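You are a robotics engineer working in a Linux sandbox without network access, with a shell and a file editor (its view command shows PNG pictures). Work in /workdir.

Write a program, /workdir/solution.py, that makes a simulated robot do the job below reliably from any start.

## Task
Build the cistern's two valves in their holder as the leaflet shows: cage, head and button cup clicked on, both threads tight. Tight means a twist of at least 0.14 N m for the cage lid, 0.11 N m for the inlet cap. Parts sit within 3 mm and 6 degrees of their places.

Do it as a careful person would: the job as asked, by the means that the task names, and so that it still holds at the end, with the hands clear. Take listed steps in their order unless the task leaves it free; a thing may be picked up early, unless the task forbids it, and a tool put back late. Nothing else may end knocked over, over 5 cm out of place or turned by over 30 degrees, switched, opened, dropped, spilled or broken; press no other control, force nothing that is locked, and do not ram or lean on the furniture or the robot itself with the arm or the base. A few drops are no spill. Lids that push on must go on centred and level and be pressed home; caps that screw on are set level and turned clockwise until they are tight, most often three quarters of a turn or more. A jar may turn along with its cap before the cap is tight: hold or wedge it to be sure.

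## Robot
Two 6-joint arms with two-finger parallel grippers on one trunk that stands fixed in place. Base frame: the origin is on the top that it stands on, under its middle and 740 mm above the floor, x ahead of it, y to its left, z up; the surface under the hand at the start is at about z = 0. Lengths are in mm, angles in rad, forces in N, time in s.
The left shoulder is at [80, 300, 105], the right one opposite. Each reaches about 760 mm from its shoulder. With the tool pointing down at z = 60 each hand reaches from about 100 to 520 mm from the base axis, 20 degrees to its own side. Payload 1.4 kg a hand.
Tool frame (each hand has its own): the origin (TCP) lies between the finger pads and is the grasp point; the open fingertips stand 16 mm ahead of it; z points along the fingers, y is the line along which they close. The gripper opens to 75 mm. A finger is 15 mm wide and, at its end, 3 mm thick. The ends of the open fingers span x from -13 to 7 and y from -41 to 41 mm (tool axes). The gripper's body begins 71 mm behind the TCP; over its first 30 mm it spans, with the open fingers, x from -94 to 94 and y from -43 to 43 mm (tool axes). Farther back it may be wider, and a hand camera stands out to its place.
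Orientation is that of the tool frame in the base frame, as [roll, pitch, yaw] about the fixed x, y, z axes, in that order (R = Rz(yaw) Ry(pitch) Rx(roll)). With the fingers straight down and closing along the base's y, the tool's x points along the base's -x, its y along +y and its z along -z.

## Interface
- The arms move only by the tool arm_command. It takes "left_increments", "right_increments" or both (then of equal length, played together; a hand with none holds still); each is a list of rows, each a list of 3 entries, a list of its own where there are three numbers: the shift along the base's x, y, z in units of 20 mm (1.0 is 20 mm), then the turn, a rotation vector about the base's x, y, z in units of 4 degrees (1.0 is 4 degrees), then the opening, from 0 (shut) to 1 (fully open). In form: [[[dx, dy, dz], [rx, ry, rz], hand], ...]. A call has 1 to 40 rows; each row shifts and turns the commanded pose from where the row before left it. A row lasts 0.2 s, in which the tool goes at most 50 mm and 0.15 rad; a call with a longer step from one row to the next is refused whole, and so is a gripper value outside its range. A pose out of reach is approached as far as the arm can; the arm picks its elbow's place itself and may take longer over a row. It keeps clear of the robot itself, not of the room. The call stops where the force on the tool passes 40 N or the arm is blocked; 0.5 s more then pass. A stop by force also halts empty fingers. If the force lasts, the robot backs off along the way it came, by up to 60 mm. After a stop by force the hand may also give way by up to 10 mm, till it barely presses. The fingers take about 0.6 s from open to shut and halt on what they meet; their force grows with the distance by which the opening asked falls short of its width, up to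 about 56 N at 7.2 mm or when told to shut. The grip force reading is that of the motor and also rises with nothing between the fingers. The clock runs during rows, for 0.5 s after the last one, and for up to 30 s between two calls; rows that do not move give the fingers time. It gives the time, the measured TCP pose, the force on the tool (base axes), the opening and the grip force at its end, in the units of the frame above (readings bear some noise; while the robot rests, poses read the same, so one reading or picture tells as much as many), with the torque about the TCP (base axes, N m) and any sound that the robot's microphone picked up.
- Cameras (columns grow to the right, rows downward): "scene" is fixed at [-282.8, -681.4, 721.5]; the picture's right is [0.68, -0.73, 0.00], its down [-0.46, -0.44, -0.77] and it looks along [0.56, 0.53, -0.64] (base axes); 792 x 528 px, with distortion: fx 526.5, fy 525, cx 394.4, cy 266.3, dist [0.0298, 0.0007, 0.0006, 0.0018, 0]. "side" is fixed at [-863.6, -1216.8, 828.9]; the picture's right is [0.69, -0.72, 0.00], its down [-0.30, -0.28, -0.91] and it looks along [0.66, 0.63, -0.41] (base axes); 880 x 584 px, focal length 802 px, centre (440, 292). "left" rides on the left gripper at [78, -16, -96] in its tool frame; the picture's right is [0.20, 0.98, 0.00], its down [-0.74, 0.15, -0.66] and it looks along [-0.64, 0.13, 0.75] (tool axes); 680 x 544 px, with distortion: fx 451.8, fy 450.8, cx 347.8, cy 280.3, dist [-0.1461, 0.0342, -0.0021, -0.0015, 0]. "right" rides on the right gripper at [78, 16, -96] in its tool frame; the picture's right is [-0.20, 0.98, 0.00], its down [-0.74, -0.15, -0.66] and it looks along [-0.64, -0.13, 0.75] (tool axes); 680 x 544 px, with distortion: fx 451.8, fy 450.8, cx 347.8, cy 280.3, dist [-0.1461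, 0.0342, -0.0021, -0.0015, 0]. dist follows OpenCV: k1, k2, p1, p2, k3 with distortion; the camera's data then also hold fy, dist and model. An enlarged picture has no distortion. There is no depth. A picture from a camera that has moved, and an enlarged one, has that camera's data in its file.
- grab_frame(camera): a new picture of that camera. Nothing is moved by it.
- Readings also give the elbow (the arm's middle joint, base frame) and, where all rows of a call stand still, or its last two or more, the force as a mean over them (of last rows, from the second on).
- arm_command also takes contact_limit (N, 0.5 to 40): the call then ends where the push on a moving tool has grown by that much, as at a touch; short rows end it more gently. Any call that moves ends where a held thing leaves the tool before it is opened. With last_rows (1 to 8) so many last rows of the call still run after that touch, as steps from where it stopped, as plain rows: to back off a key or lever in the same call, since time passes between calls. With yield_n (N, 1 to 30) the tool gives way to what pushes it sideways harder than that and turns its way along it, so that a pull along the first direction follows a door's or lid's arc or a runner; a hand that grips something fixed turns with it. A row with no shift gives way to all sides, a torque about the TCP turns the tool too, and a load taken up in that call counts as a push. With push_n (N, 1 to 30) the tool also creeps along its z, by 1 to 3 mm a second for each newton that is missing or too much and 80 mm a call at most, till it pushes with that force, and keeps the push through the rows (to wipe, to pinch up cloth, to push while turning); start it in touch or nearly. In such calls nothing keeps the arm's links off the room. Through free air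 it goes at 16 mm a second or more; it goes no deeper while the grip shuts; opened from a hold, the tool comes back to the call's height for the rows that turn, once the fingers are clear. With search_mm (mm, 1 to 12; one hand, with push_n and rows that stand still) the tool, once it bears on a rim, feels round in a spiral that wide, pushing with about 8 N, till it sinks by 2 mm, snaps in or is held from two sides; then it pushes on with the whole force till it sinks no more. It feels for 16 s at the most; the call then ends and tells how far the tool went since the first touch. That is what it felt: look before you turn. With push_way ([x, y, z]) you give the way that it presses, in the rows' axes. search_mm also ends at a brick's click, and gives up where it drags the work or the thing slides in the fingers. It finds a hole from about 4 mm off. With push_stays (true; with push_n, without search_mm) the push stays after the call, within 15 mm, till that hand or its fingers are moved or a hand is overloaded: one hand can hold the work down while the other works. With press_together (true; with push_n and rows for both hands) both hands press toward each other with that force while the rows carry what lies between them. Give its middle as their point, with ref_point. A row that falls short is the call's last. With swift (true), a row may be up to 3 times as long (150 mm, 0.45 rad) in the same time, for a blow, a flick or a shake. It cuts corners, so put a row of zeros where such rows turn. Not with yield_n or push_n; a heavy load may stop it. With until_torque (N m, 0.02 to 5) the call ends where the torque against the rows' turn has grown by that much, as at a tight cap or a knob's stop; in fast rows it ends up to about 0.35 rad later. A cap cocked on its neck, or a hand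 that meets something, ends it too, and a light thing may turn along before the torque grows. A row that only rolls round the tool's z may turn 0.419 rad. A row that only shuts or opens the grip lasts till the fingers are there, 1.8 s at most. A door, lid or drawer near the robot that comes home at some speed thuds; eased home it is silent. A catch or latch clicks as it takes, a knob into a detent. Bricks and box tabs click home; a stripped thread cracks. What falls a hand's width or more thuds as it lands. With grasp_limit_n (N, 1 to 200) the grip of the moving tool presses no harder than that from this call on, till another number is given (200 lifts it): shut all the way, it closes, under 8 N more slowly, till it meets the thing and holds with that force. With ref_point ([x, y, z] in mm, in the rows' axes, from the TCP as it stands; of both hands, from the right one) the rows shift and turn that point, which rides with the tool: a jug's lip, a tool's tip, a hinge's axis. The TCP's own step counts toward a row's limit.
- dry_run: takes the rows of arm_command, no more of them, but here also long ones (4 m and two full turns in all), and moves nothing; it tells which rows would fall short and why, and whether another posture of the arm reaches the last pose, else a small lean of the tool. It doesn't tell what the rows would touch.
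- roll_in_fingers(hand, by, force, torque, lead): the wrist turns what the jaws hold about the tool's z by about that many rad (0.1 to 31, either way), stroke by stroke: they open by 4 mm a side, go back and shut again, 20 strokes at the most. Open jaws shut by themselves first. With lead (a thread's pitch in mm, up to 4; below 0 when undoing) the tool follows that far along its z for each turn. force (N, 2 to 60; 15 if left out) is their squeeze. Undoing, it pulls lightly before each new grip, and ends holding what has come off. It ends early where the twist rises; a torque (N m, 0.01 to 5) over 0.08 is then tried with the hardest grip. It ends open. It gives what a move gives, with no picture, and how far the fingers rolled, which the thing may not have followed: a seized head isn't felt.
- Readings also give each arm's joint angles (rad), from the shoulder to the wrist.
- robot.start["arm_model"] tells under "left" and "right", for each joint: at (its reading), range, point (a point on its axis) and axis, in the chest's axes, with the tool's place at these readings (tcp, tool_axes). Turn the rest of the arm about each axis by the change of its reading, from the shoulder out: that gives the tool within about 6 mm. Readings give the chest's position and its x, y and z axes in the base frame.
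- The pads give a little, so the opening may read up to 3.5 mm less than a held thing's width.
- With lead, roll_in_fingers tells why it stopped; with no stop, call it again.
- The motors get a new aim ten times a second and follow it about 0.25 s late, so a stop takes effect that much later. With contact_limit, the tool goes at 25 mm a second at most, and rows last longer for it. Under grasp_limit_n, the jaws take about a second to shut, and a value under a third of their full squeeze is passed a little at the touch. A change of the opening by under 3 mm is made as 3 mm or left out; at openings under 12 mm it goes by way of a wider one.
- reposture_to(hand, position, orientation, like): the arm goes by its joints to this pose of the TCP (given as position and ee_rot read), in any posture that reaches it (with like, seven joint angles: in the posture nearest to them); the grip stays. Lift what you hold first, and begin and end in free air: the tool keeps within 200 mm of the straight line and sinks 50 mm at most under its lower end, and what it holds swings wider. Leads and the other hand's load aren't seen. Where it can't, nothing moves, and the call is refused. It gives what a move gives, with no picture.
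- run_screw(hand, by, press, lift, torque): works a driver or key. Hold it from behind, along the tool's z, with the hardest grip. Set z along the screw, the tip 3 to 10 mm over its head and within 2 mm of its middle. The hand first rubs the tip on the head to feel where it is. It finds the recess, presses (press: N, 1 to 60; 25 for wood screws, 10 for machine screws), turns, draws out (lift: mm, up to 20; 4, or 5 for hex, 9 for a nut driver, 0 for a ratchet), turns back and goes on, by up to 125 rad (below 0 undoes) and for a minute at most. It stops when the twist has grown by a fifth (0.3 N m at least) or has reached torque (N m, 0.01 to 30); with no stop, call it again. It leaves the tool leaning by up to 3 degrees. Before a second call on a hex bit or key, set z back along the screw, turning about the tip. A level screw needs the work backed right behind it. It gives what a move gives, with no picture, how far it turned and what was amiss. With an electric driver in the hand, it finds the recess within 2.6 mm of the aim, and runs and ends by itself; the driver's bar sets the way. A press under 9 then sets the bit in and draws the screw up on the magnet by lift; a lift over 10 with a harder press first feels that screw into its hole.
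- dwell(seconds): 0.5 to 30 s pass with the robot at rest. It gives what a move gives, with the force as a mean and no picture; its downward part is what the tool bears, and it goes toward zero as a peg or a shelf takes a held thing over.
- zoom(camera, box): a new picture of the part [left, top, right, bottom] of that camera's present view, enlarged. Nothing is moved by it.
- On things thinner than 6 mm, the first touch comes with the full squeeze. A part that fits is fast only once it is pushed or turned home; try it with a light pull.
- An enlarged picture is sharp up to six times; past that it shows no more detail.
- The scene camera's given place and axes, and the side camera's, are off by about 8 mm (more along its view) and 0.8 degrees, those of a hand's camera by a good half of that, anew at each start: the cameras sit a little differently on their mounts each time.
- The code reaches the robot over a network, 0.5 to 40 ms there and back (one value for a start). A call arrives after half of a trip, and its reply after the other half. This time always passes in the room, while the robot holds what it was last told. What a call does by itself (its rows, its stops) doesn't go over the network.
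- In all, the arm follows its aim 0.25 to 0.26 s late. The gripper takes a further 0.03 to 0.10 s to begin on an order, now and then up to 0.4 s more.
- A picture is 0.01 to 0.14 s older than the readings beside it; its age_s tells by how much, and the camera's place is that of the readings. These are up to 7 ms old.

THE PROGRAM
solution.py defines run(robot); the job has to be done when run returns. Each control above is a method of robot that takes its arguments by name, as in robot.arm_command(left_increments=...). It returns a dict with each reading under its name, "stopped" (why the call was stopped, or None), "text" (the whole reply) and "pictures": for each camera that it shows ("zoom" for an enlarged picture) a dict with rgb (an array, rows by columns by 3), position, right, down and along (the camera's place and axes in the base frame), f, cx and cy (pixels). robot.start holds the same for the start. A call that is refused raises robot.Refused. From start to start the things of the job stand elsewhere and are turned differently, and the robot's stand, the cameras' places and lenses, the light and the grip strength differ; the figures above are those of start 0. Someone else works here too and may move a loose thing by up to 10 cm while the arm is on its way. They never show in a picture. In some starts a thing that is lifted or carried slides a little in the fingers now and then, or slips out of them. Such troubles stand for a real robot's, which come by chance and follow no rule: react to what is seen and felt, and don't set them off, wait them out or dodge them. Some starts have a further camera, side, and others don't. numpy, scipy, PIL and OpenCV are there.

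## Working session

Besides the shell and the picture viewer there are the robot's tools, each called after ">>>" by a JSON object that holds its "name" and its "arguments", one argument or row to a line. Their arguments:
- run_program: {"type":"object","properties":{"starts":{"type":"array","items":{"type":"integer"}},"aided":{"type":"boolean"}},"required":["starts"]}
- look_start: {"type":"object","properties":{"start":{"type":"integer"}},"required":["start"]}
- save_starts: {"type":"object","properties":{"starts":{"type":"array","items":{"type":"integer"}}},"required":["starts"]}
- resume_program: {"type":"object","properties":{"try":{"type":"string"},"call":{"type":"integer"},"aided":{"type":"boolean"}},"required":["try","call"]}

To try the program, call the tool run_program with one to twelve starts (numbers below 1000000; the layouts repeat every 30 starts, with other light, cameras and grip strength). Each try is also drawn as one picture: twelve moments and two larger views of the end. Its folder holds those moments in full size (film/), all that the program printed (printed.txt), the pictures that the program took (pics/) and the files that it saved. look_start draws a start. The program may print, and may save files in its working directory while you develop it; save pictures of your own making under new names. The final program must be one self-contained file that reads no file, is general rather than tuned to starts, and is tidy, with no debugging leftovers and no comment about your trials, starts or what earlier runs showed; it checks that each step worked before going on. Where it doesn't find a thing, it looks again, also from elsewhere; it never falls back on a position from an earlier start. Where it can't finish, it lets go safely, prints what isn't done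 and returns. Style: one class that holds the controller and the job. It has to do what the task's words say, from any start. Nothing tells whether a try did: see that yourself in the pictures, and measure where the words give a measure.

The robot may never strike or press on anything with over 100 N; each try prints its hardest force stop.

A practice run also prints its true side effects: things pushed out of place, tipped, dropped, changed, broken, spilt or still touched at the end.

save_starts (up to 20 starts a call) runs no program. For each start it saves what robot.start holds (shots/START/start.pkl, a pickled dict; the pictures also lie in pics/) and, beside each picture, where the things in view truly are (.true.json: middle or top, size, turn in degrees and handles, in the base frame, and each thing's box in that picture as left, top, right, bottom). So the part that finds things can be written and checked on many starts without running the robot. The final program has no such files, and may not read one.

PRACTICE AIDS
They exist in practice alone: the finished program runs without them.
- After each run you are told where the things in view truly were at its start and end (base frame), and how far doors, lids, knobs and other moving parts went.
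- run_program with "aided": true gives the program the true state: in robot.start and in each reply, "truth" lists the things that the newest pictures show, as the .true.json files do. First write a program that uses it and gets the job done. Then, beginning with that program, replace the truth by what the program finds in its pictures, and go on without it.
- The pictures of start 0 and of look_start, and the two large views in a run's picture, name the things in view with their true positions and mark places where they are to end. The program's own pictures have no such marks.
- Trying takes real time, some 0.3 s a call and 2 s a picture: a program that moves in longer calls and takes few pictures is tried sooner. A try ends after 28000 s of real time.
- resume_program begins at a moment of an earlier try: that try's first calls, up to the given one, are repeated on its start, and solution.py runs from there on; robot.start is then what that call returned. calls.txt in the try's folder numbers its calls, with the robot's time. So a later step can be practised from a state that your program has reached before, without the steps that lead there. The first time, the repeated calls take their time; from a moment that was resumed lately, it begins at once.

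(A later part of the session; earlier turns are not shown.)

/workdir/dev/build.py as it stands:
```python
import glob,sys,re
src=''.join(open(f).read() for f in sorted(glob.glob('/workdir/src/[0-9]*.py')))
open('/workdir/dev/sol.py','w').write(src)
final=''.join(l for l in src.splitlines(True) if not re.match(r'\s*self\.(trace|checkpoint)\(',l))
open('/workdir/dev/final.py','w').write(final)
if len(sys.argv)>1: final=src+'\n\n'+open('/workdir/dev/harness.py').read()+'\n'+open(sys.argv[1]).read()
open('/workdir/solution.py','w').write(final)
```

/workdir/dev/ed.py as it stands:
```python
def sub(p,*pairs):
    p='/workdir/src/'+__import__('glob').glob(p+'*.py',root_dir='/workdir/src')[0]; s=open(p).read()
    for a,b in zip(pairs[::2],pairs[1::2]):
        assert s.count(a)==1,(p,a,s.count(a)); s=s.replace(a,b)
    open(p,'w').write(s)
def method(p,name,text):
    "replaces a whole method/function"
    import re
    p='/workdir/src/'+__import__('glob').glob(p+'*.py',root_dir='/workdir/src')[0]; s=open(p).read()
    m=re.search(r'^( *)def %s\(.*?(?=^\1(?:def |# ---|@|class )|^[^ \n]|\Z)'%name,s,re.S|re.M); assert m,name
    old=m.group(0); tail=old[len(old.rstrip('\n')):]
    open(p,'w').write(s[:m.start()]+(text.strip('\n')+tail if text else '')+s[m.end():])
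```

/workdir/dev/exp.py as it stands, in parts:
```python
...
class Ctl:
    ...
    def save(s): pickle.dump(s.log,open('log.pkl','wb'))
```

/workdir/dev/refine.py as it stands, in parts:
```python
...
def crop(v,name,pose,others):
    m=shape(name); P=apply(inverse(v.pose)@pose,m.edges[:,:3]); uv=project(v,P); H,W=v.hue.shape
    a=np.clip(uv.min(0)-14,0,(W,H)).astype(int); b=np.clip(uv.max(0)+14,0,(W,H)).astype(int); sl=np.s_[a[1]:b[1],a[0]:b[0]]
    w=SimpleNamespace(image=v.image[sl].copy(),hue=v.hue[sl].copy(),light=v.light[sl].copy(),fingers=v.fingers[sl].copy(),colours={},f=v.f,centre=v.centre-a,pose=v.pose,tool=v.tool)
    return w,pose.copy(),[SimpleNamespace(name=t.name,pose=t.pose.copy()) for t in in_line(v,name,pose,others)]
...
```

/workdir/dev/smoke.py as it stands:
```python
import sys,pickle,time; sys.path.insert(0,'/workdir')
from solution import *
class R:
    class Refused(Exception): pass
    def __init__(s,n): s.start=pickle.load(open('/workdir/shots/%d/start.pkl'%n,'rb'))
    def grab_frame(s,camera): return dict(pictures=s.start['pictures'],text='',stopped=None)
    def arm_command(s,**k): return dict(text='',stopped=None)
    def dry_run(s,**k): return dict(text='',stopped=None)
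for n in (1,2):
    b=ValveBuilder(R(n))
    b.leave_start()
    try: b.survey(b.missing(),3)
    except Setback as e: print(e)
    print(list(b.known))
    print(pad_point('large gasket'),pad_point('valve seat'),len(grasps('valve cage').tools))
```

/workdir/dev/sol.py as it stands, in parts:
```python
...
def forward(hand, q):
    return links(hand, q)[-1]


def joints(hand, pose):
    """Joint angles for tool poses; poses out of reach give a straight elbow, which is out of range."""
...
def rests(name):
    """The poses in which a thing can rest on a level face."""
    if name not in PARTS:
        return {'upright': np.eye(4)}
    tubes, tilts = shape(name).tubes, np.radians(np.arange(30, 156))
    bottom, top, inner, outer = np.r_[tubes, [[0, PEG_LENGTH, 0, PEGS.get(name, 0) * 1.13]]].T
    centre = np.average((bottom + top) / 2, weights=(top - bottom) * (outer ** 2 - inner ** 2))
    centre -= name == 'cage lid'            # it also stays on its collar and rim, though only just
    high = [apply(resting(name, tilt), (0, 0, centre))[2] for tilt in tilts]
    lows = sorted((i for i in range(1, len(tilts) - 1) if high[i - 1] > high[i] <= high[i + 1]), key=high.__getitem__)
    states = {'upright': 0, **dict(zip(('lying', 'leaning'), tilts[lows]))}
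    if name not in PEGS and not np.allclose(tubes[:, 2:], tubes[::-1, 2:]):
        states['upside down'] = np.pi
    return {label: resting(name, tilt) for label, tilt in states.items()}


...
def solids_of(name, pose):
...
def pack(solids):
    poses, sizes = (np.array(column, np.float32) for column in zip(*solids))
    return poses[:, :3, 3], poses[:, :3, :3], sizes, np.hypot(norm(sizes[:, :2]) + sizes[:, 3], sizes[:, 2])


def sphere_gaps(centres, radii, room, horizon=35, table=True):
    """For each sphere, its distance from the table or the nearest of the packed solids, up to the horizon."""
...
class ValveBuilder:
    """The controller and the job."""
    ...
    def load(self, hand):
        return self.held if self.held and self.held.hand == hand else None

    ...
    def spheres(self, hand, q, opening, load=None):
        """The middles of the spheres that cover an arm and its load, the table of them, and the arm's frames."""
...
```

```bash
cd /workdir/dev; export OMP_NUM_THREADS=1; python - <<'EOF'
from ed import *
sub('2',"    centre -= name == 'cage lid'            # it also stays on its collar and rim, though only just\n",
"    if name == 'cage lid':                  # it can also lie on its collar and rim, where it only just balances\n        centre -= 1\n")
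EOF
python build.py; cat > t98.py <<'EOF'
import pickle,glob,re,sys
from sol import *
np.set_printoptions(precision=1,suppress=True,linewidth=200)
d='/workdir/runs/060_start255'; s=pickle.load(open(d+'/ck_inlet_cap.pkl','rb')); b=ValveBuilder.__new__(ValveBuilder); b.__dict__.update(s)
room=pack([x for n in ('inlet riser','inlet float','inlet head','inlet cap') for x in solids_of(n,b.known[n].pose)])
log=pickle.load(open(d+'/log.pkl','rb')); prev=None; out=[]
for l in log:
    if l['n']>752 and l['control']=='arm_command':
        h='left' if 'left_increments' in l['args'] else 'right'; p=forward(h,prev['aim'][h]) if prev['control']!='arm_command' or True else None
        poses=[p]; w=[]
        for sh,ro,o in l['args'][h+'_increments']:
            q=poses[-1].copy(); q[:3,:3]=Rotation.from_rotvec(np.radians(np.array(ro)*4)).as_matrix()@q[:3,:3]; q[:3,3]+=np.array(sh)*20; poses.append(q); w.append(o*75)
        q=joints(h,np.array(poses[1:])); m,t,_=b.spheres(h,q,np.array(w)); g=sphere_gaps(m,t[:,3],room,table=False)
        i,j=np.unravel_index(g.argmin(),g.shape); out.append((round(g.min(),1),l['n'],h,'/'.join(l['where'][-4:-1]),int(i),len(q),int(j),len(t),m[i,j].round().tolist()))
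    prev=l
for o in sorted(out)[:6]: print(o)
EOF
python t98.py
```

```text
(np.float64(4.7), 754, 'right', 'let_go/set_opening/send', 0, 2, 17, 112, [390.0, -360.0, 235.0])
(np.float64(11.6), 755, 'right', 'let_go/glide/send', 0, 5, 25, 112, [384.0, -361.0, 247.0])
(np.float64(20.8), 977, 'right', 'travel/travel/send', 3, 13, 9, 112, [353.0, -367.0, 219.0])
(np.float64(21.2), 761, 'right', 'travel/travel/send', 4, 27, 95, 112, [350.0, -348.0, 198.0])
(np.float64(21.2), 961, 'right', 'travel/travel/send', 10, 18, 79, 112, [334.0, -364.0, 215.0])
(np.float64(21.4), 865, 'right', 'travel/travel/send', 10, 22, 2, 112, [417.0, -395.0, 268.0])
```

```bash
cd /workdir/dev; export OMP_NUM_THREADS=1; python build.py; awk 'length>120' ../solution.py; python smoke.py 2>&1 | tail -3; grep -c "trace\|checkpoint" ../solution.py; python -m pyflakes ../solution.py 2>&1 | head -5; (python t87.py 0 2 1 > /tmp/a.txt 2>&1 & python t87.py 1 2 1 > /tmp/b.txt 2>&1; wait); cat /tmp/a.txt /tmp/b.txt | awk 'NF>3' | cut -c1-200; rm -rf ../src_063; cp -r ../src ../src_063; cp ../solution.py final_063.py
```

```text
[ 2.5  0.  12.3] [-1  0  7] 80
['half flush stud', 'height ring']
[ 2.5  0.  12.3] [-1  0  7] 80
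0
python3.13: No module named pyflakes
4 0 4s cage lid n4 c3 [602 689  14]
6 0 6s valve cage n3 c25R [834 255  29]; button cup n3 c3 [718 421  13]
20 0 6s height ring n4 c6R [134 240   7]
17 0 6s button cup n2 c5 [159 297  14]
23 0 5s inlet diaphragm n2 c5R [ 143 -283   13]
```

>>> {"name": "run_program", "arguments": {
  "starts": [276,284,287,290,293,274,297,292,281,271,285,289]
}}

```text
start 276: the program ran to its end; ended at 1326 s after 996 calls; force stops 0; side effects: none; picture: runs/063_start276/film.png
truly, at the start (base frame, mm): large gasket middle [330.0, 480.0, 6.0], turned 112.0 degrees; valve seat middle [534.0, 245.0, 77.0], turned 81.0 degrees; flush seal middle [130.0, 218.0, 8.0], turned -158.0 degrees; lift tube middle [671.0, 151.0, 43.0], turned 159.0 degrees; flush float middle [410.0, 228.0, 18.0], turned 144.0 degrees; full flush ring middle [362.0, 301.0, 11.0], turned -142.0 degrees; half flush stud middle [241.0, 379.0, 16.0], turned 28.0 degrees; small gasket middle [311.0, 245.0, 5.0], turned 3.0 degrees; inlet riser middle [131.0, 1.0, 16.0], turned -130.0 degrees; height ring middle [292.0, 114.0, 7.0], turned 110.0 degrees; inlet float middle [469.0, -13.0, 24.0], turned 138.0 degrees; inlet diaphragm middle [396.0, -129.0, 14.0], turned -73.0 degrees; valve cage middle [825.0, 255.0, 28.0], turned -28.0 degrees; cage lid middle [631.0, 353.0, 14.0], turned -67.0 degrees; button cup middle [710.0, 421.0, 14.0], turned 80.0 degrees; inlet head middle [245.0, -254.0, 19.0], turned 57.0 degrees
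truly, at the end (base frame, mm): large gasket middle [449.0, 109.0, 46.0], turned 69.0 degrees; valve seat middle [449.0, 110.0, 95.0], turned 43.0 degrees; flush seal middle [449.0, 109.0, 77.0], turned 112.0 degrees; lift tube middle [449.0, 109.0, 128.0], turned 131.0 degrees; flush float middle [448.0, 108.0, 107.0], turned 146.0 degrees; full flush ring middle [449.0, 109.0, 209.0], turned 136.0 degrees; half flush stud middle [448.0, 109.0, 214.0], turned 20.0 degrees; small gasket middle [353.0, 14.0, 45.0], turned -59.0 degrees; inlet riser middle [353.0, 14.0, 114.0], turned 132.0 degrees; height ring middle [354.0, 15.0, 112.0], turned 106.0 degrees; inlet float middle [354.0, 15.0, 143.0], turned 117.0 degrees; inlet diaphragm middle [353.0, 14.0, 232.0], turned 146.0 degrees; valve cage middle [449.0, 110.0, 119.0], turned 37.0 degrees; cage lid middle [449.0, 110.0, 181.0], turned -92.0 degrees; button cup middle [449.0, 110.0, 197.0], turned -2.0 degrees; inlet head middle [353.0, 14.0, 211.0], turned -6.0 degrees
valve cage: no hand can take it

start 284: the program ran to its end; ended at 1162 s after 918 calls; force stops 0; side effects: none; picture: runs/063_start284/film.png
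truly, at the start (base frame, mm): large gasket middle [548.0, -14.0, 6.0], turned -39.0 degrees; valve seat middle [481.0, -241.0, 77.0], turned 93.0 degrees; flush seal middle [267.0, -328.0, 8.0], turned -52.0 degrees; lift tube middle [281.0, -184.0, 43.0], turned 0.0 degrees; full flush ring middle [194.0, 8.0, 11.0], turned 152.0 degrees; half flush stud middle [511.0, -147.0, 16.0], turned -84.0 degrees; small gasket middle [143.0, -385.0, 5.0], turned -35.0 degrees; inlet riser middle [289.0, -485.0, 16.0], turned 28.0 degrees; height ring middle [104.0, -453.0, 7.0], turned -130.0 degrees; inlet float middle [108.0, -620.0, 24.0], turned -3.0 degrees; inlet diaphragm middle [456.0, -619.0, 14.0], turned 41.0 degrees; valve cage middle [375.0, 183.0, 28.0], turned 80.0 degrees; cage lid middle [201.0, -169.0, 14.0], turned -13.0 degrees; button cup middle [170.0, -267.0, 14.0], turned -139.0 degrees; inlet head middle [267.0, -256.0, 19.0], turned -13.0 degrees; inlet cap middle [468.0, -424.0, 15.0], turned -45.0 degrees
truly, at the end (base frame, mm): large gasket middle [390.0, -255.0, 46.0], turned 1.0 degrees; valve seat middle [390.0, -255.0, 95.0], turned 89.0 degrees; flush seal middle [390.0, -254.0, 77.0], turned -93.0 degrees; lift tube middle [390.0, -255.0, 128.0], turned 18.0 degrees; flush float middle [389.0, -256.0, 107.0], turned -11.0 degrees; full flush ring middle [389.0, -255.0, 209.0], turned 35.0 degrees; half flush stud middle [390.0, -255.0, 214.0], turned -154.0 degrees; small gasket middle [390.0, -390.0, 45.0], turned 131.0 degrees; inlet riser middle [390.0, -390.0, 114.0], turned 88.0 degrees; height ring middle [390.0, -391.0, 112.0], turned -107.0 degrees; inlet float middle [390.0, -391.0, 143.0], turned 111.0 degrees; inlet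 diaphragm middle [389.0, -391.0, 232.0], turned -6.0 degrees; valve cage middle [390.0, -255.0, 119.0], turned 57.0 degrees; cage lid middle [390.0, -255.0, 181.0], turned 50.0 degrees; button cup middle [390.0, -255.0, 197.0], turned -151.0 degrees; inlet head middle [390.0, -390.0, 211.0], turned 175.0 degrees
height ring: the arm cannot get there

start 287: the program ran to its end; ended at 1155 s after 936 calls; force stops 0; side effects: none; picture: runs/063_start287/film.png
truly, at the start (base frame, mm): large gasket middle [309.0, 146.0, 6.0], turned 163.0 degrees; valve seat middle [251.0, -29.0, 77.0], turned 99.0 degrees; flush seal middle [503.0, -177.0, 8.0], turned 105.0 degrees; lift tube middle [132.0, 215.0, 43.0], turned -93.0 degrees; flush float middle [259.0, -104.0, 18.0], turned -97.0 degrees; full flush ring middle [387.0, 264.0, 11.0], turned -125.0 degrees; half flush stud middle [377.0, 359.0, 16.0], turned 112.0 degrees; small gasket middle [510.0, -19.0, 5.0], turned -124.0 degrees; inlet riser middle [369.0, -536.0, 16.0], turned 78.0 degrees; height ring middle [500.0, -255.0, 7.0], turned 69.0 degrees; inlet float middle [290.0, -309.0, 24.0], turned -145.0 degrees; inlet diaphragm middle [173.0, -86.0, 14.0], turned 140.0 degrees; valve cage middle [502.0, 215.0, 28.0], turned 89.0 degrees; cage lid middle [278.0, 336.0, 14.0], turned -170.0 degrees; button cup middle [157.0, 297.0, 14.0], turned -23.0 degrees; inlet head middle [175.0, -199.0, 19.0], turned -180.0 degrees
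truly, at the end (base frame, mm): large gasket middle [390.0, -55.0, 46.0], turned 147.0 degrees; valve seat middle [390.0, -55.0, 95.0], turned 88.0 degrees; flush seal middle [390.0, -55.0, 77.0], turned 79.0 degrees; lift tube middle [390.0, -55.0, 128.0], turned 152.0 degrees; flush float middle [390.0, -55.0, 107.0], turned -41.0 degrees; full flush ring middle [391.0, -55.0, 209.0], turned -121.0 degrees; half flush stud middle [391.0, -55.0, 214.0], turned 108.0 degrees; small gasket middle [390.0, -191.0, 45.0], turned -129.0 degrees; inlet riser middle [390.0, -190.0, 114.0], turned -3.0 degrees; height ring middle [391.0, -190.0, 112.0], turned 57.0 degrees; inlet float middle [391.0, -190.0, 143.0], turned -85.0 degrees; inlet diaphragm middle [389.0, -190.0, 232.0], turned 21.0 degrees; valve cage middle [390.0, -55.0, 119.0], turned -155.0 degrees; cage lid middle [390.0, -55.0, 181.0], turned 105.0 degrees; button cup middle [390.0, -55.0, 197.0], turned -75.0 degrees; inlet head middle [390.0, -190.0, 211.0], turned -146.0 degrees
lift tube: the arm cannot get there

start 290: the program ran to its end; ended at 1113 s after 882 calls; force stops 0; side effects: none; picture: runs/063_start290/film.png
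truly, at the start (base frame, mm): large gasket middle [262.0, 344.0, 6.0], turned -26.0 degrees; valve seat middle [370.0, 532.0, 28.0], turned -17.0 degrees; flush seal middle [288.0, 136.0, 8.0], turned -48.0 degrees; lift tube middle [436.0, 733.0, 43.0], turned 121.0 degrees; flush float middle [446.0, 627.0, 18.0], turned 106.0 degrees; full flush ring middle [232.0, 748.0, 11.0], turned -149.0 degrees; half flush stud middle [242.0, 561.0, 16.0], turned -26.0 degrees; small gasket middle [499.0, 331.0, 5.0], turned 25.0 degrees; inlet riser middle [130.0, -25.0, 16.0], turned 170.0 degrees; height ring middle [142.0, 240.0, 7.0], turned 65.0 degrees; inlet float middle [243.0, 15.0, 24.0], turned 125.0 degrees; inlet diaphragm middle [281.0, 210.0, 14.0], turned -109.0 degrees; valve cage middle [331.0, 693.0, 28.0], turned 142.0 degrees; cage lid middle [309.0, 562.0, 14.0], turned -71.0 degrees; button cup middle [199.0, 481.0, 14.0], turned 138.0 degrees; inlet head middle [463.0, -55.0, 19.0], turned 124.0 degrees
truly, at the end (base frame, mm): large gasket middle [390.0, 346.0, 46.0], turned -92.0 degrees; valve seat middle [390.0, 345.0, 95.0], turned -91.0 degrees; flush seal middle [390.0, 345.0, 77.0], turned -60.0 degrees; lift tube middle [390.0, 346.0, 128.0], turned 64.0 degrees; flush float middle [390.0, 346.0, 107.0], turned 35.0 degrees; full flush ring middle [389.0, 345.0, 209.0], turned 142.0 degrees; half flush stud middle [390.0, 345.0, 214.0], turned -115.0 degrees; small gasket middle [389.0, 210.0, 45.0], turned 3.0 degrees; inlet riser middle [390.0, 210.0, 114.0], turned 177.0 degrees; height ring middle [390.0, 210.0, 112.0], turned 18.0 degrees; inlet float middle [390.0, 210.0, 143.0], turned 120.0 degrees; inlet diaphragm middle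 [389.0, 209.0, 232.0], turned -97.0 degrees; valve cage middle [390.0, 345.0, 119.0], turned 149.0 degrees; cage lid middle [390.0, 345.0, 181.0], turned -26.0 degrees; button cup middle [390.0, 345.0, 197.0], turned 19.0 degrees; inlet head middle [390.0, 210.0, 211.0], turned 117.0 degrees
height ring: the arm cannot get there
valve cage: it is no longer where it was

start 293: the program ran to its end; ended at 1126 s after 901 calls; force stops 0; side effects: none; picture: runs/063_start293/film.png
truly, at the start (base frame, mm): large gasket middle [81.0, -163.0, 6.0], turned -98.0 degrees; valve seat middle [311.0, 132.0, 77.0], turned 18.0 degrees; flush seal middle [236.0, -278.0, 8.0], turned 81.0 degrees; lift tube middle [229.0, 43.0, 43.0], turned -110.0 degrees; flush float middle [430.0, 233.0, 18.0], turned -125.0 degrees; full flush ring middle [389.0, 150.0, 11.0], turned 18.0 degrees; half flush stud middle [332.0, 213.0, 16.0], turned 144.0 degrees; small gasket middle [342.0, -556.0, 5.0], turned 90.0 degrees; inlet riser middle [415.0, -422.0, 30.0], turned -57.0 degrees; height ring middle [237.0, -404.0, 7.0], turned -117.0 degrees; inlet float middle [129.0, -467.0, 24.0], turned 62.0 degrees; inlet diaphragm middle [152.0, -280.0, 14.0], turned 32.0 degrees; valve cage middle [496.0, 120.0, 28.0], turned -114.0 degrees; cage lid middle [142.0, 49.0, 14.0], turned 115.0 degrees; button cup middle [224.0, -112.0, 14.0], turned -14.0 degrees; inlet head middle [286.0, -492.0, 19.0], turned 47.0 degrees
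truly, at the end (base frame, mm): large gasket middle [341.0, -105.0, 46.0], turned -48.0 degrees; valve seat middle [340.0, -105.0, 95.0], turned -1.0 degrees; flush seal middle [340.0, -105.0, 77.0], turned 91.0 degrees; lift tube middle [341.0, -105.0, 128.0], turned -136.0 degrees; flush float middle [341.0, -105.0, 107.0], turned -131.0 degrees; full flush ring middle [340.0, -105.0, 209.0], turned 40.0 degrees; half flush stud middle [340.0, -106.0, 214.0], turned 137.0 degrees; small gasket middle [340.0, -241.0, 45.0], turned 146.0 degrees; inlet riser middle [340.0, -240.0, 114.0], turned -3.0 degrees; height ring middle [340.0, -240.0, 112.0], turned -18.0 degrees; inlet float middle [341.0, -240.0, 143.0], turned 104.0 degrees; inlet diaphragm middle [340.0, -241.0, 232.0], turned -7.0 degrees; valve cage middle [340.0, -105.0, 119.0], turned 143.0 degrees; cage lid middle [340.0, -105.0, 181.0], turned 47.0 degrees; button cup middle [340.0, -105.0, 197.0], turned 10.0 degrees; inlet head middle [340.0, -240.0, 211.0], turned 28.0 degrees

start 274: the program ran to its end; ended at 1151 s after 989 calls; force stops 0; side effects: none; picture: runs/063_start274/film.png
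truly, at the start (base frame, mm): large gasket middle [212.0, 576.0, 6.0], turned 11.0 degrees; valve seat middle [540.0, 519.0, 77.0], turned 18.0 degrees; flush seal middle [247.0, 148.0, 8.0], turned 154.0 degrees; lift tube middle [477.0, 267.0, 43.0], turned 103.0 degrees; flush float middle [103.0, 453.0, 18.0], turned -133.0 degrees; full flush ring middle [295.0, 689.0, 11.0], turned -129.0 degrees; half flush stud middle [58.0, 595.0, 16.0], turned 113.0 degrees; small gasket middle [200.0, 355.0, 5.0], turned -61.0 degrees; inlet riser middle [262.0, 289.0, 16.0], turned 27.0 degrees; height ring middle [168.0, 167.0, 7.0], turned 31.0 degrees; inlet float middle [386.0, -22.0, 24.0], turned 98.0 degrees; inlet diaphragm middle [178.0, 82.0, 14.0], turned -26.0 degrees; valve cage middle [355.0, 589.0, 28.0], turned 162.0 degrees; cage lid middle [577.0, 698.0, 14.0], turned -132.0 degrees; button cup middle [260.0, 441.0, 14.0], turned 35.0 degrees; inlet head middle [283.0, 50.0, 19.0], turned -54.0 degrees
truly, at the end (base frame, mm): large gasket middle [389.0, 345.0, 46.0], turned -17.0 degrees; valve seat middle [390.0, 345.0, 95.0], turned -1.0 degrees; flush seal middle [390.0, 345.0, 77.0], turned 134.0 degrees; lift tube middle [389.0, 345.0, 128.0], turned 129.0 degrees; flush float middle [389.0, 345.0, 107.0], turned 42.0 degrees; full flush ring middle [390.0, 345.0, 209.0], turned 155.0 degrees; half flush stud middle [390.0, 345.0, 214.0], turned -38.0 degrees; small gasket middle [390.0, 210.0, 45.0], turned -136.0 degrees; inlet riser middle [390.0, 210.0, 114.0], turned -3.0 degrees; height ring middle [391.0, 210.0, 112.0], turned 107.0 degrees; inlet float middle [391.0, 210.0, 143.0], turned 144.0 degrees; inlet diaphragm middle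 [389.0, 209.0, 232.0], turned 38.0 degrees; valve cage middle [390.0, 345.0, 119.0], turned 138.0 degrees; cage lid middle [390.0, 345.0, 181.0], turned -133.0 degrees; button cup middle [390.0, 345.0, 197.0], turned 49.0 degrees; inlet head middle [390.0, 210.0, 211.0], turned -99.0 degrees
inlet riser: it does not look as expected
inlet cap: the fingers missed it
inlet cap: it is not fast
inlet cap: the hand does not get there
inlet cap: it does not look as expected
inlet cap: it is not fast
cage lid: the hand does not get there
cage lid: the arm cannot get there

start 297: the program ran to its end; ended at 1021 s after 807 calls; force stops 0; side effects: none; picture: runs/063_start297/film.png
truly, at the start (base frame, mm): large gasket middle [261.0, -317.0, 6.0], turned 171.0 degrees; valve seat middle [512.0, -10.0, 77.0], turned -177.0 degrees; flush seal middle [188.0, -394.0, 8.0], turned 8.0 degrees; lift tube middle [263.0, -409.0, 43.0], turned -160.0 degrees; flush float middle [189.0, 76.0, 18.0], turned 175.0 degrees; full flush ring middle [100.0, -99.0, 11.0], turned -73.0 degrees; half flush stud middle [259.0, 79.0, 16.0], turned -87.0 degrees; small gasket middle [152.0, -250.0, 5.0], turned 102.0 degrees; inlet riser middle [436.0, -470.0, 16.0], turned -78.0 degrees; height ring middle [100.0, -482.0, 7.0], turned 116.0 degrees; inlet float middle [336.0, -561.0, 24.0], turned -78.0 degrees; inlet diaphragm middle [215.0, -645.0, 14.0], turned -36.0 degrees; valve cage middle [481.0, -200.0, 28.0], turned 91.0 degrees; cage lid middle [312.0, -43.0, 14.0], turned 0.0 degrees; button cup middle [339.0, -129.0, 14.0], turned 79.0 degrees; inlet head middle [240.0, -239.0, 19.0], turned -101.0 degrees
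truly, at the end (base frame, mm): large gasket middle [390.0, -255.0, 46.0], turned -109.0 degrees; valve seat middle [390.0, -255.0, 95.0], turned 180.0 degrees; flush seal middle [389.0, -255.0, 77.0], turned -12.0 degrees; flush float middle [389.0, -255.0, 107.0], turned 53.0 degrees; full flush ring middle [390.0, -255.0, 209.0], turned 164.0 degrees; half flush stud middle [390.0, -255.0, 214.0], turned -120.0 degrees; small gasket middle [390.0, -390.0, 45.0], turned 116.0 degrees; inlet riser middle [390.0, -390.0, 114.0], turned 87.0 degrees; height ring middle [391.0, -390.0, 112.0], turned 129.0 degrees; inlet float middle [391.0, -390.0, 143.0], turned -95.0 degrees; inlet diaphragm middle [390.0, -391.0, 232.0], turned -41.0 degrees; valve cage middle [390.0, -255.0, 119.0], turned 163.0 degrees; cage lid middle [390.0, -255.0, 181.0], turned 43.0 degrees; button cup middle [390.0, -255.0, 197.0], turned 91.0 degrees; inlet head middle [390.0, -390.0, 211.0], turned 177.0 degrees; inlet cap middle [390.0, -390.0, 234.0], turned -27.0 degrees
small gasket: the fingers missed it
small gasket: it is no longer where it was
inlet riser: stopped in row 4 (right hand): the held thing left the tool; the commanded pose is now the measured one
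inlet riser: no hand can take it
inlet riser: no hand can take it
valve cage: no hand can take it

start 292: the program ran to its end; ended at 1133 s after 910 calls; force stops 0; side effects: none; picture: runs/063_start292/film.png
truly, at the start (base frame, mm): large gasket middle [184.0, 105.0, 6.0], turned 58.0 degrees; valve seat middle [539.0, 203.0, 41.0], turned 78.0 degrees; flush seal middle [332.0, 283.0, 8.0], turned 71.0 degrees; lift tube middle [259.0, 0.0, 43.0], turned -16.0 degrees; flush float middle [391.0, 442.0, 18.0], turned -72.0 degrees; full flush ring middle [207.0, 445.0, 11.0], turned 158.0 degrees; half flush stud middle [312.0, 521.0, 16.0], turned 119.0 degrees; small gasket middle [290.0, 372.0, 5.0], turned -73.0 degrees; inlet riser middle [500.0, -79.0, 16.0], turned -16.0 degrees; height ring middle [151.0, -25.0, 7.0], turned -47.0 degrees; inlet float middle [263.0, -78.0, 24.0], turned 50.0 degrees; inlet diaphragm middle [429.0, -276.0, 14.0], turned -95.0 degrees; valve cage middle [531.0, 345.0, 28.0], turned -143.0 degrees; cage lid middle [276.0, 127.0, 14.0], turned -114.0 degrees; button cup middle [517.0, 464.0, 14.0], turned 151.0 degrees; inlet head middle [468.0, 114.0, 19.0], turned -170.0 degrees
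truly, at the end (base frame, mm): large gasket middle [390.0, 146.0, 46.0], turned 39.0 degrees; valve seat middle [390.0, 145.0, 95.0], turned 88.0 degrees; flush seal middle [391.0, 145.0, 77.0], turned 92.0 degrees; lift tube middle [391.0, 145.0, 128.0], turned -1.0 degrees; flush float middle [391.0, 145.0, 107.0], turned -100.0 degrees; full flush ring middle [390.0, 144.0, 209.0], turned 147.0 degrees; half flush stud middle [390.0, 144.0, 214.0], turned 4.0 degrees; small gasket middle [390.0, 9.0, 45.0], turned 151.0 degrees; inlet riser middle [390.0, 10.0, 114.0], turned -2.0 degrees; height ring middle [390.0, 10.0, 112.0], turned 32.0 degrees; inlet float middle [391.0, 10.0, 143.0], turned 37.0 degrees; inlet diaphragm middle [390.0, 10.0, 232.0], turned -107.0 degrees; valve cage middle [390.0, 145.0, 119.0], turned -155.0 degrees; cage lid middle [390.0, 145.0, 181.0], turned -127.0 degrees; button cup middle [390.0, 145.0, 197.0], turned 65.0 degrees; inlet head middle [390.0, 10.0, 211.0], turned 42.0 degrees

start 281: the program ran to its end; ended at 1165 s after 915 calls; force stops 0; side effects: none; picture: runs/063_start281/film.png
truly, at the start (base frame, mm): large gasket middle [152.0, -218.0, 6.0], turned 173.0 degrees; valve seat middle [194.0, -42.0, 77.0], turned -107.0 degrees; lift tube middle [160.0, -119.0, 43.0], turned 67.0 degrees; flush float middle [269.0, -124.0, 18.0], turned -81.0 degrees; full flush ring middle [378.0, 186.0, 11.0], turned -66.0 degrees; half flush stud middle [576.0, 56.0, 16.0], turned -1.0 degrees; small gasket middle [380.0, -601.0, 5.0], turned 47.0 degrees; inlet riser middle [189.0, -455.0, 16.0], turned -106.0 degrees; height ring middle [260.0, -386.0, 7.0], turned 0.0 degrees; inlet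 float middle [482.0, -338.0, 24.0], turned -51.0 degrees; inlet diaphragm middle [179.0, -323.0, 14.0], turned 121.0 degrees; valve cage middle [481.0, 96.0, 28.0], turned -171.0 degrees; cage lid middle [308.0, 270.0, 14.0], turned -173.0 degrees; button cup middle [139.0, 99.0, 14.0], turned 168.0 degrees; inlet head middle [505.0, -536.0, 19.0], turned -14.0 degrees; inlet cap middle [251.0, -277.0, 15.0], turned 63.0 degrees
truly, at the end (base frame, mm): large gasket middle [389.0, -155.0, 46.0], turned -157.0 degrees; valve seat middle [390.0, -155.0, 95.0], turned 179.0 degrees; flush seal middle [390.0, -155.0, 77.0], turned -107.0 degrees; flush float middle [389.0, -154.0, 107.0], turned -73.0 degrees; full flush ring middle [389.0, -154.0, 209.0], turned -89.0 degrees; half flush stud middle [389.0, -154.0, 214.0], turned 23.0 degrees; small gasket middle [390.0, -291.0, 45.0], turned 155.0 degrees; inlet riser middle [390.0, -290.0, 114.0], turned 86.0 degrees; height ring middle [390.0, -290.0, 112.0], turned -19.0 degrees; inlet float middle [391.0, -290.0, 143.0], turned -82.0 degrees; inlet diaphragm middle [390.0, -290.0, 232.0], turned 152.0 degrees; valve cage middle [390.0, -155.0, 119.0], turned 153.0 degrees; cage lid middle [390.0, -155.0, 181.0], turned 179.0 degrees; button cup middle [390.0, -155.0, 197.0], turned 101.0 degrees; inlet head middle [390.0, -290.0, 211.0], turned 25.0 degrees; inlet cap middle [390.0, -290.0, 234.0], turned -19.0 degrees
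inlet head: stopped in row 7 (right hand): the held thing left the tool; the commanded pose is now the measured one

start 271: the program ran to its end; ended at 1030 s after 846 calls; force stops 0; side effects: none; picture: runs/063_start271/film.png
truly, at the start (base frame, mm): large gasket middle [439.0, -8.0, 6.0], turned -25.0 degrees; valve seat middle [575.0, -87.0, 77.0], turned 14.0 degrees; flush seal middle [185.0, -280.0, 8.0], turned 12.0 degrees; lift tube middle [160.0, 65.0, 43.0], turned 37.0 degrees; flush float middle [233.0, -199.0, 18.0], turned 161.0 degrees; full flush ring middle [486.0, -188.0, 11.0], turned -62.0 degrees; half flush stud middle [74.0, -108.0, 16.0], turned 153.0 degrees; small gasket middle [216.0, -353.0, 5.0], turned 52.0 degrees; inlet riser middle [475.0, -504.0, 16.0], turned -174.0 degrees; height ring middle [242.0, -640.0, 7.0], turned -179.0 degrees; inlet float middle [286.0, -279.0, 24.0], turned 101.0 degrees; inlet diaphragm middle [467.0, -756.0, 14.0], turned 159.0 degrees; valve cage middle [204.0, -94.0, 28.0], turned 176.0 degrees; cage lid middle [431.0, 186.0, 14.0], turned 175.0 degrees; inlet head middle [331.0, -564.0, 19.0], turned -142.0 degrees; inlet cap middle [194.0, -429.0, 15.0], turned -119.0 degrees
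truly, at the end (base frame, mm): large gasket middle [390.0, -255.0, 46.0], turned -83.0 degrees; valve seat middle [390.0, -255.0, 95.0], turned -2.0 degrees; flush seal middle [390.0, -255.0, 77.0], turned -147.0 degrees; lift tube middle [390.0, -255.0, 128.0], turned -34.0 degrees; flush float middle [389.0, -256.0, 107.0], turned 94.0 degrees; full flush ring middle [390.0, -256.0, 209.0], turned -44.0 degrees; half flush stud middle [389.0, -256.0, 214.0], turned 115.0 degrees; small gasket middle [390.0, -390.0, 45.0], turned 18.0 degrees; inlet riser middle [390.0, -390.0, 114.0], turned 87.0 degrees; height ring middle [390.0, -390.0, 112.0], turned -177.0 degrees; inlet float middle [390.0, -389.0, 143.0], turned 19.0 degrees; inlet diaphragm middle [390.0, -390.0, 232.0], turned 78.0 degrees; valve cage middle [390.0, -255.0, 119.0], turned 141.0 degrees; cage lid middle [390.0, -255.0, 181.0], turned -179.0 degrees; button cup middle [390.0, -255.0, 197.0], turned -142.0 degrees; inlet head middle [390.0, -390.0, 211.0], turned 108.0 degrees

start 285: the program ran to its end; ended at 1022 s after 842 calls; force stops 0; side effects: none; picture: runs/063_start285/film.png
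truly, at the start (base frame, mm): large gasket middle [211.0, -236.0, 6.0], turned 123.0 degrees; valve seat middle [295.0, 66.0, 77.0], turned -155.0 degrees; flush seal middle [332.0, -568.0, 8.0], turned 155.0 degrees; lift tube middle [474.0, -14.0, 43.0], turned 93.0 degrees; flush float middle [153.0, 19.0, 18.0], turned -89.0 degrees; full flush ring middle [260.0, -32.0, 11.0], turned -22.0 degrees; half flush stud middle [486.0, -153.0, 16.0], turned 15.0 degrees; small gasket middle [150.0, -148.0, 5.0], turned 29.0 degrees; inlet riser middle [253.0, -590.0, 16.0], turned 174.0 degrees; height ring middle [54.0, -558.0, 7.0], turned 133.0 degrees; inlet float middle [476.0, -311.0, 24.0], turned 1.0 degrees; inlet diaphragm middle [317.0, -305.0, 14.0], turned -83.0 degrees; valve cage middle [411.0, 194.0, 28.0], turned 5.0 degrees; cage lid middle [494.0, 109.0, 14.0], turned -170.0 degrees; button cup middle [40.0, -108.0, 14.0], turned 101.0 degrees; inlet head middle [120.0, -437.0, 19.0], turned 109.0 degrees
truly, at the end (base frame, mm): large gasket middle [390.0, -255.0, 46.0], turned 171.0 degrees; valve seat middle [390.0, -255.0, 95.0], turned 178.0 degrees; flush seal middle [391.0, -255.0, 77.0], turned 167.0 degrees; lift tube middle [390.0, -256.0, 128.0], turned 48.0 degrees; flush float middle [390.0, -256.0, 107.0], turned 149.0 degrees; full flush ring middle [390.0, -256.0, 209.0], turned -19.0 degrees; half flush stud middle [390.0, -256.0, 214.0], turned 22.0 degrees; small gasket middle [391.0, -390.0, 45.0], turned -116.0 degrees; inlet riser middle [390.0, -390.0, 114.0], turned -3.0 degrees; height ring middle [390.0, -390.0, 112.0], turned -91.0 degrees; inlet float middle [389.0, -389.0, 143.0], turned -13.0 degrees; inlet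 diaphragm middle [390.0, -390.0, 232.0], turned -138.0 degrees; valve cage middle [390.0, -255.0, 119.0], turned -122.0 degrees; cage lid middle [390.0, -255.0, 181.0], turned -165.0 degrees; button cup middle [390.0, -255.0, 197.0], turned -28.0 degrees; inlet head middle [390.0, -390.0, 211.0], turned 71.0 degrees

start 289: the program ran to its end; ended at 1076 s after 821 calls; force stops 0; side effects: none; picture: runs/063_start289/film.png
truly, at the start (base frame, mm): large gasket middle [157.0, 229.0, 6.0], turned 80.0 degrees; valve seat middle [187.0, 383.0, 77.0], turned -114.0 degrees; flush seal middle [333.0, 276.0, 8.0], turned -104.0 degrees; lift tube middle [268.0, 403.0, 43.0], turned 48.0 degrees; flush float middle [139.0, 77.0, 18.0], turned -79.0 degrees; full flush ring middle [256.0, 514.0, 11.0], turned -95.0 degrees; half flush stud middle [233.0, 287.0, 16.0], turned 14.0 degrees; small gasket middle [241.0, 108.0, 5.0], turned -31.0 degrees; inlet riser middle [202.0, -89.0, 16.0], turned 113.0 degrees; height ring middle [191.0, -200.0, 7.0], turned 33.0 degrees; inlet float middle [260.0, -305.0, 24.0], turned -119.0 degrees; inlet diaphragm middle [451.0, -242.0, 14.0], turned 167.0 degrees; valve cage middle [542.0, 381.0, 28.0], turned 91.0 degrees; cage lid middle [405.0, 515.0, 14.0], turned 113.0 degrees; button cup middle [253.0, 178.0, 14.0], turned 93.0 degrees; inlet head middle [313.0, 29.0, 19.0], turned -54.0 degrees
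truly, at the end (base frame, mm): large gasket middle [390.0, 145.0, 46.0], turned 67.0 degrees; valve seat middle [390.0, 145.0, 95.0], turned -180.0 degrees; flush seal middle [389.0, 146.0, 77.0], turned 170.0 degrees; lift tube middle [390.0, 145.0, 128.0], turned -51.0 degrees; flush float middle [390.0, 146.0, 107.0], turned -60.0 degrees; full flush ring middle [390.0, 145.0, 209.0], turned 138.0 degrees; half flush stud middle [389.0, 144.0, 214.0], turned 51.0 degrees; small gasket middle [390.0, 9.0, 45.0], turned -56.0 degrees; inlet riser middle [390.0, 10.0, 114.0], turned 86.0 degrees; height ring middle [390.0, 10.0, 112.0], turned 56.0 degrees; inlet float middle [390.0, 9.0, 143.0], turned -84.0 degrees; valve cage middle [390.0, 145.0, 119.0], turned 129.0 degrees; cage lid middle [390.0, 145.0, 181.0], turned 56.0 degrees; button cup middle [390.0, 145.0, 197.0], turned 40.0 degrees; inlet head middle [390.0, 10.0, 211.0], turned -70.0 degrees; inlet cap middle [390.0, 10.0, 234.0], turned -82.0 degrees
```

```bash
cd /workdir; cmp solution.py dev/final_063.py && echo same; wc -l solution.py; ls runs | grep '^063' ; ls runs/063_start276 2>/dev/null; python - <<'E'
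from PIL import Image
import glob
for f in sorted(glob.glob('/workdir/runs/063*/*.png'))[:3]:
    print(f, Image.open(f).size)
E
```

```text
same
2565 solution.py
063_start271
063_start274
063_start276
063_start281
063_start284
063_start285
063_start287
063_start289
063_start290
063_start292
063_start293
063_start297
calls.txt
film
film.png
pics
printed.txt
solution.py
/workdir/runs/063_start271/film.png (1280, 1000)
/workdir/runs/063_start274/film.png (1280, 1000)
/workdir/runs/063_start276/film.png (1280, 1000)
```

```bash
cd /workdir; ls runs/063_start271/film; python - <<'E'
from PIL import Image, ImageDraw
import glob
fs=sorted(glob.glob('/workdir/runs/063*/film.png'))
for k in range(3):
    ims=[]
    for f in fs[4*k:4*k+4]:
        im=Image.open(f).convert('RGB').crop((0,570,1280,1000))
        ImageDraw.Draw(im).text((600,415),f.split('/')[-2],fill=(255,0,0))
        ims.append(im)
    M=Image.new('RGB',(1280,430*4))
    for i,im in enumerate(ims): M.paste(im,(0,430*i))
    M.save(f'/workdir/dev/end063_{k}.png')
E
for d in runs/063*; do echo "== $d"; cmp $d/solution.py solution.py; tail -n 6 $d/printed.txt; done
```

```text
00_0s.png
01_47s.png
02_83s.png
03_115s.png
04_173s.png
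05_238s.png
06_338s.png
07_472s.png
08_650s.png
09_761s.png
10_891s.png
11_1030s.png
== runs/063_start271
== runs/063_start274
inlet cap: it is not fast
inlet cap: the hand does not get there
inlet cap: it does not look as expected
inlet cap: it is not fast
cage lid: the hand does not get there
cage lid: the arm cannot get there
== runs/063_start276
valve cage: no hand can take it
== runs/063_start281
inlet head: stopped in row 7 (right hand): the held thing left the tool; the commanded pose is now the measured one
== runs/063_start284
height ring: the arm cannot get there
== runs/063_start285
== runs/063_start287
lift tube: the arm cannot get there
== runs/063_start289
== runs/063_start290
height ring: the arm cannot get there
valve cage: it is no longer where it was
== runs/063_start292
== runs/063_start293
== runs/063_start297
small gasket: the fingers missed it
small gasket: it is no longer where it was
inlet riser: stopped in row 4 (right hand): the held thing left the tool; the commanded pose is now the measured one
inlet riser: no hand can take it
inlet riser: no hand can take it
valve cage: no hand can take it
```

View /workdir/dev/end063_0.png

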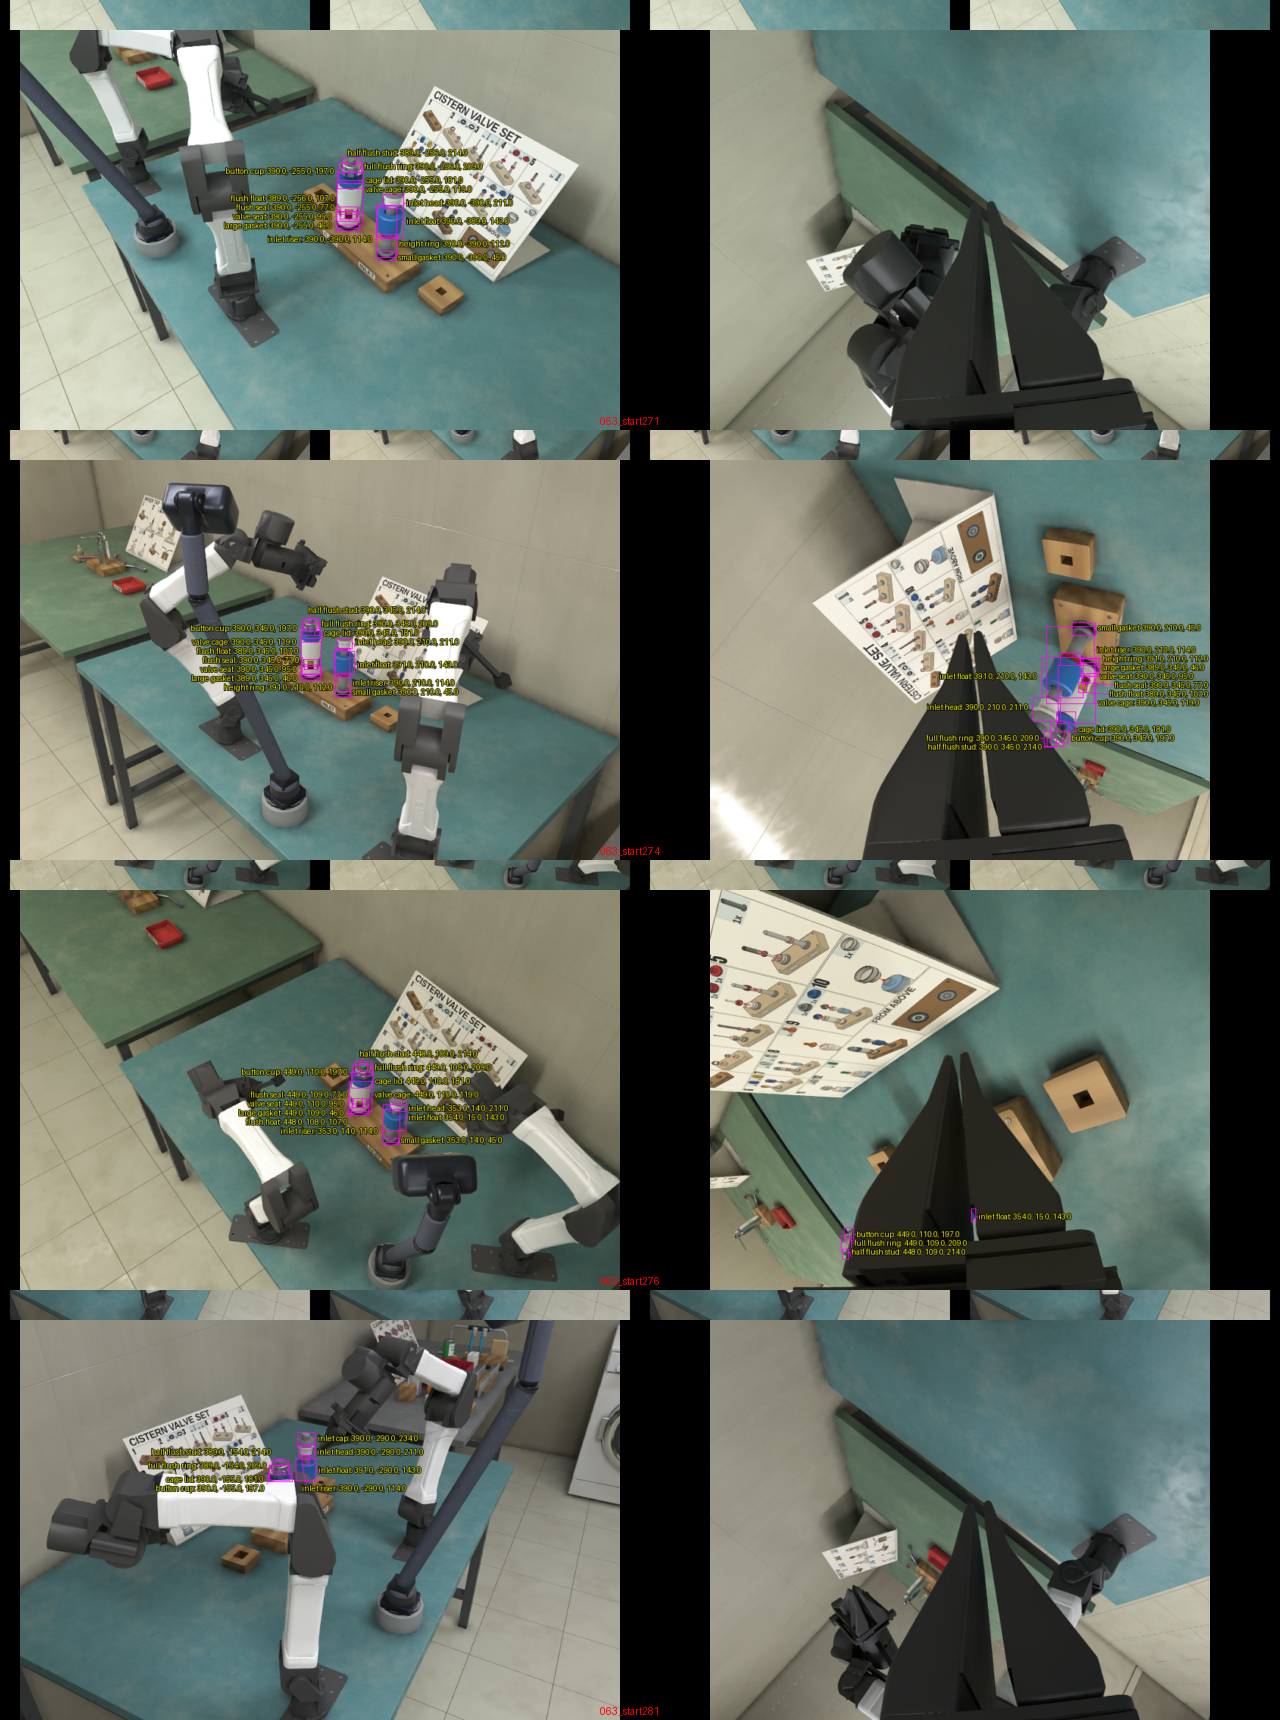

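```bash
cd /workdir; python - <<'E'
from PIL import Image
import glob
for d in sorted(glob.glob('runs/063*')):
    f=sorted(glob.glob(d+'/film/*.png'))[-1]
    print(f, Image.open(f).size, len(glob.glob(d+'/pics/*.png')), [p.split('/')[-1] for p in sorted(glob.glob(d+'/pics/*.png'))[-4:]])
E
tail -n 8 runs/063_start271/calls.txt | cut -c1-220; ls runs/063_start271/pics | tail -n 8
```

```text
runs/063_start271/film/11_1030s.png (640, 400) 231 ['893_left.png', '896_right.png', '897_zoom.png', '898_zoom.png']
runs/063_start274/film/11_1151s.png (640, 400) 241 ['988_left.png', '989_zoom.png', '993_left.png', '994_zoom.png']
runs/063_start276/film/11_1326s.png (640, 400) 296 ['987_zoom.png', '990_left.png', '991_zoom.png', '999_left.png']
runs/063_start281/film/11_1165s.png (640, 400) 247 ['966_left.png', '969_right.png', '970_zoom.png', '971_zoom.png']
runs/063_start284/film/11_1162s.png (640, 400) 252 ['968_left.png', '971_right.png', '972_zoom.png', '973_zoom.png']
runs/063_start285/film/11_1022s.png (640, 400) 237 ['890_left.png', '893_right.png', '894_zoom.png', '895_zoom.png']
runs/063_start287/film/11_1155s.png (640, 400) 254 ['986_left.png', '989_right.png', '990_zoom.png', '991_zoom.png']
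runs/063_start289/film/11_1076s.png (640, 400) 230 ['864_left.png', '867_right.png', '868_zoom.png', '869_zoom.png']
runs/063_start290/film/11_1113s.png (640, 400) 248 ['931_left.png', '935_right.png', '936_zoom.png', '937_zoom.png']
runs/063_start292/film/11_1133s.png (640, 400) 259 ['960_left.png', '963_right.png', '964_zoom.png', '965_zoom.png']
runs/063_start293/film/11_1126s.png (640, 400) 259 ['952_left.png', '955_right.png', '956_zoom.png', '957_zoom.png']
runs/063_start297/film/11_1021s.png (640, 400) 228 ['856_left.png', '859_right.png', '860_zoom.png', '861_zoom.png']
839 1014.2 s grab_frame
840 1016.9 s arm_command
841 1017.8 s arm_command
842 1017.8 s grab_frame
843 1018.8 s zoom
844 1019.5 s zoom
845 1027.2 s arm_command
846 1030.0 s arm_command
893_left.json
893_left.png
896_right.json
896_right.png
897_zoom.json
897_zoom.png
898_zoom.json
898_zoom.png
```

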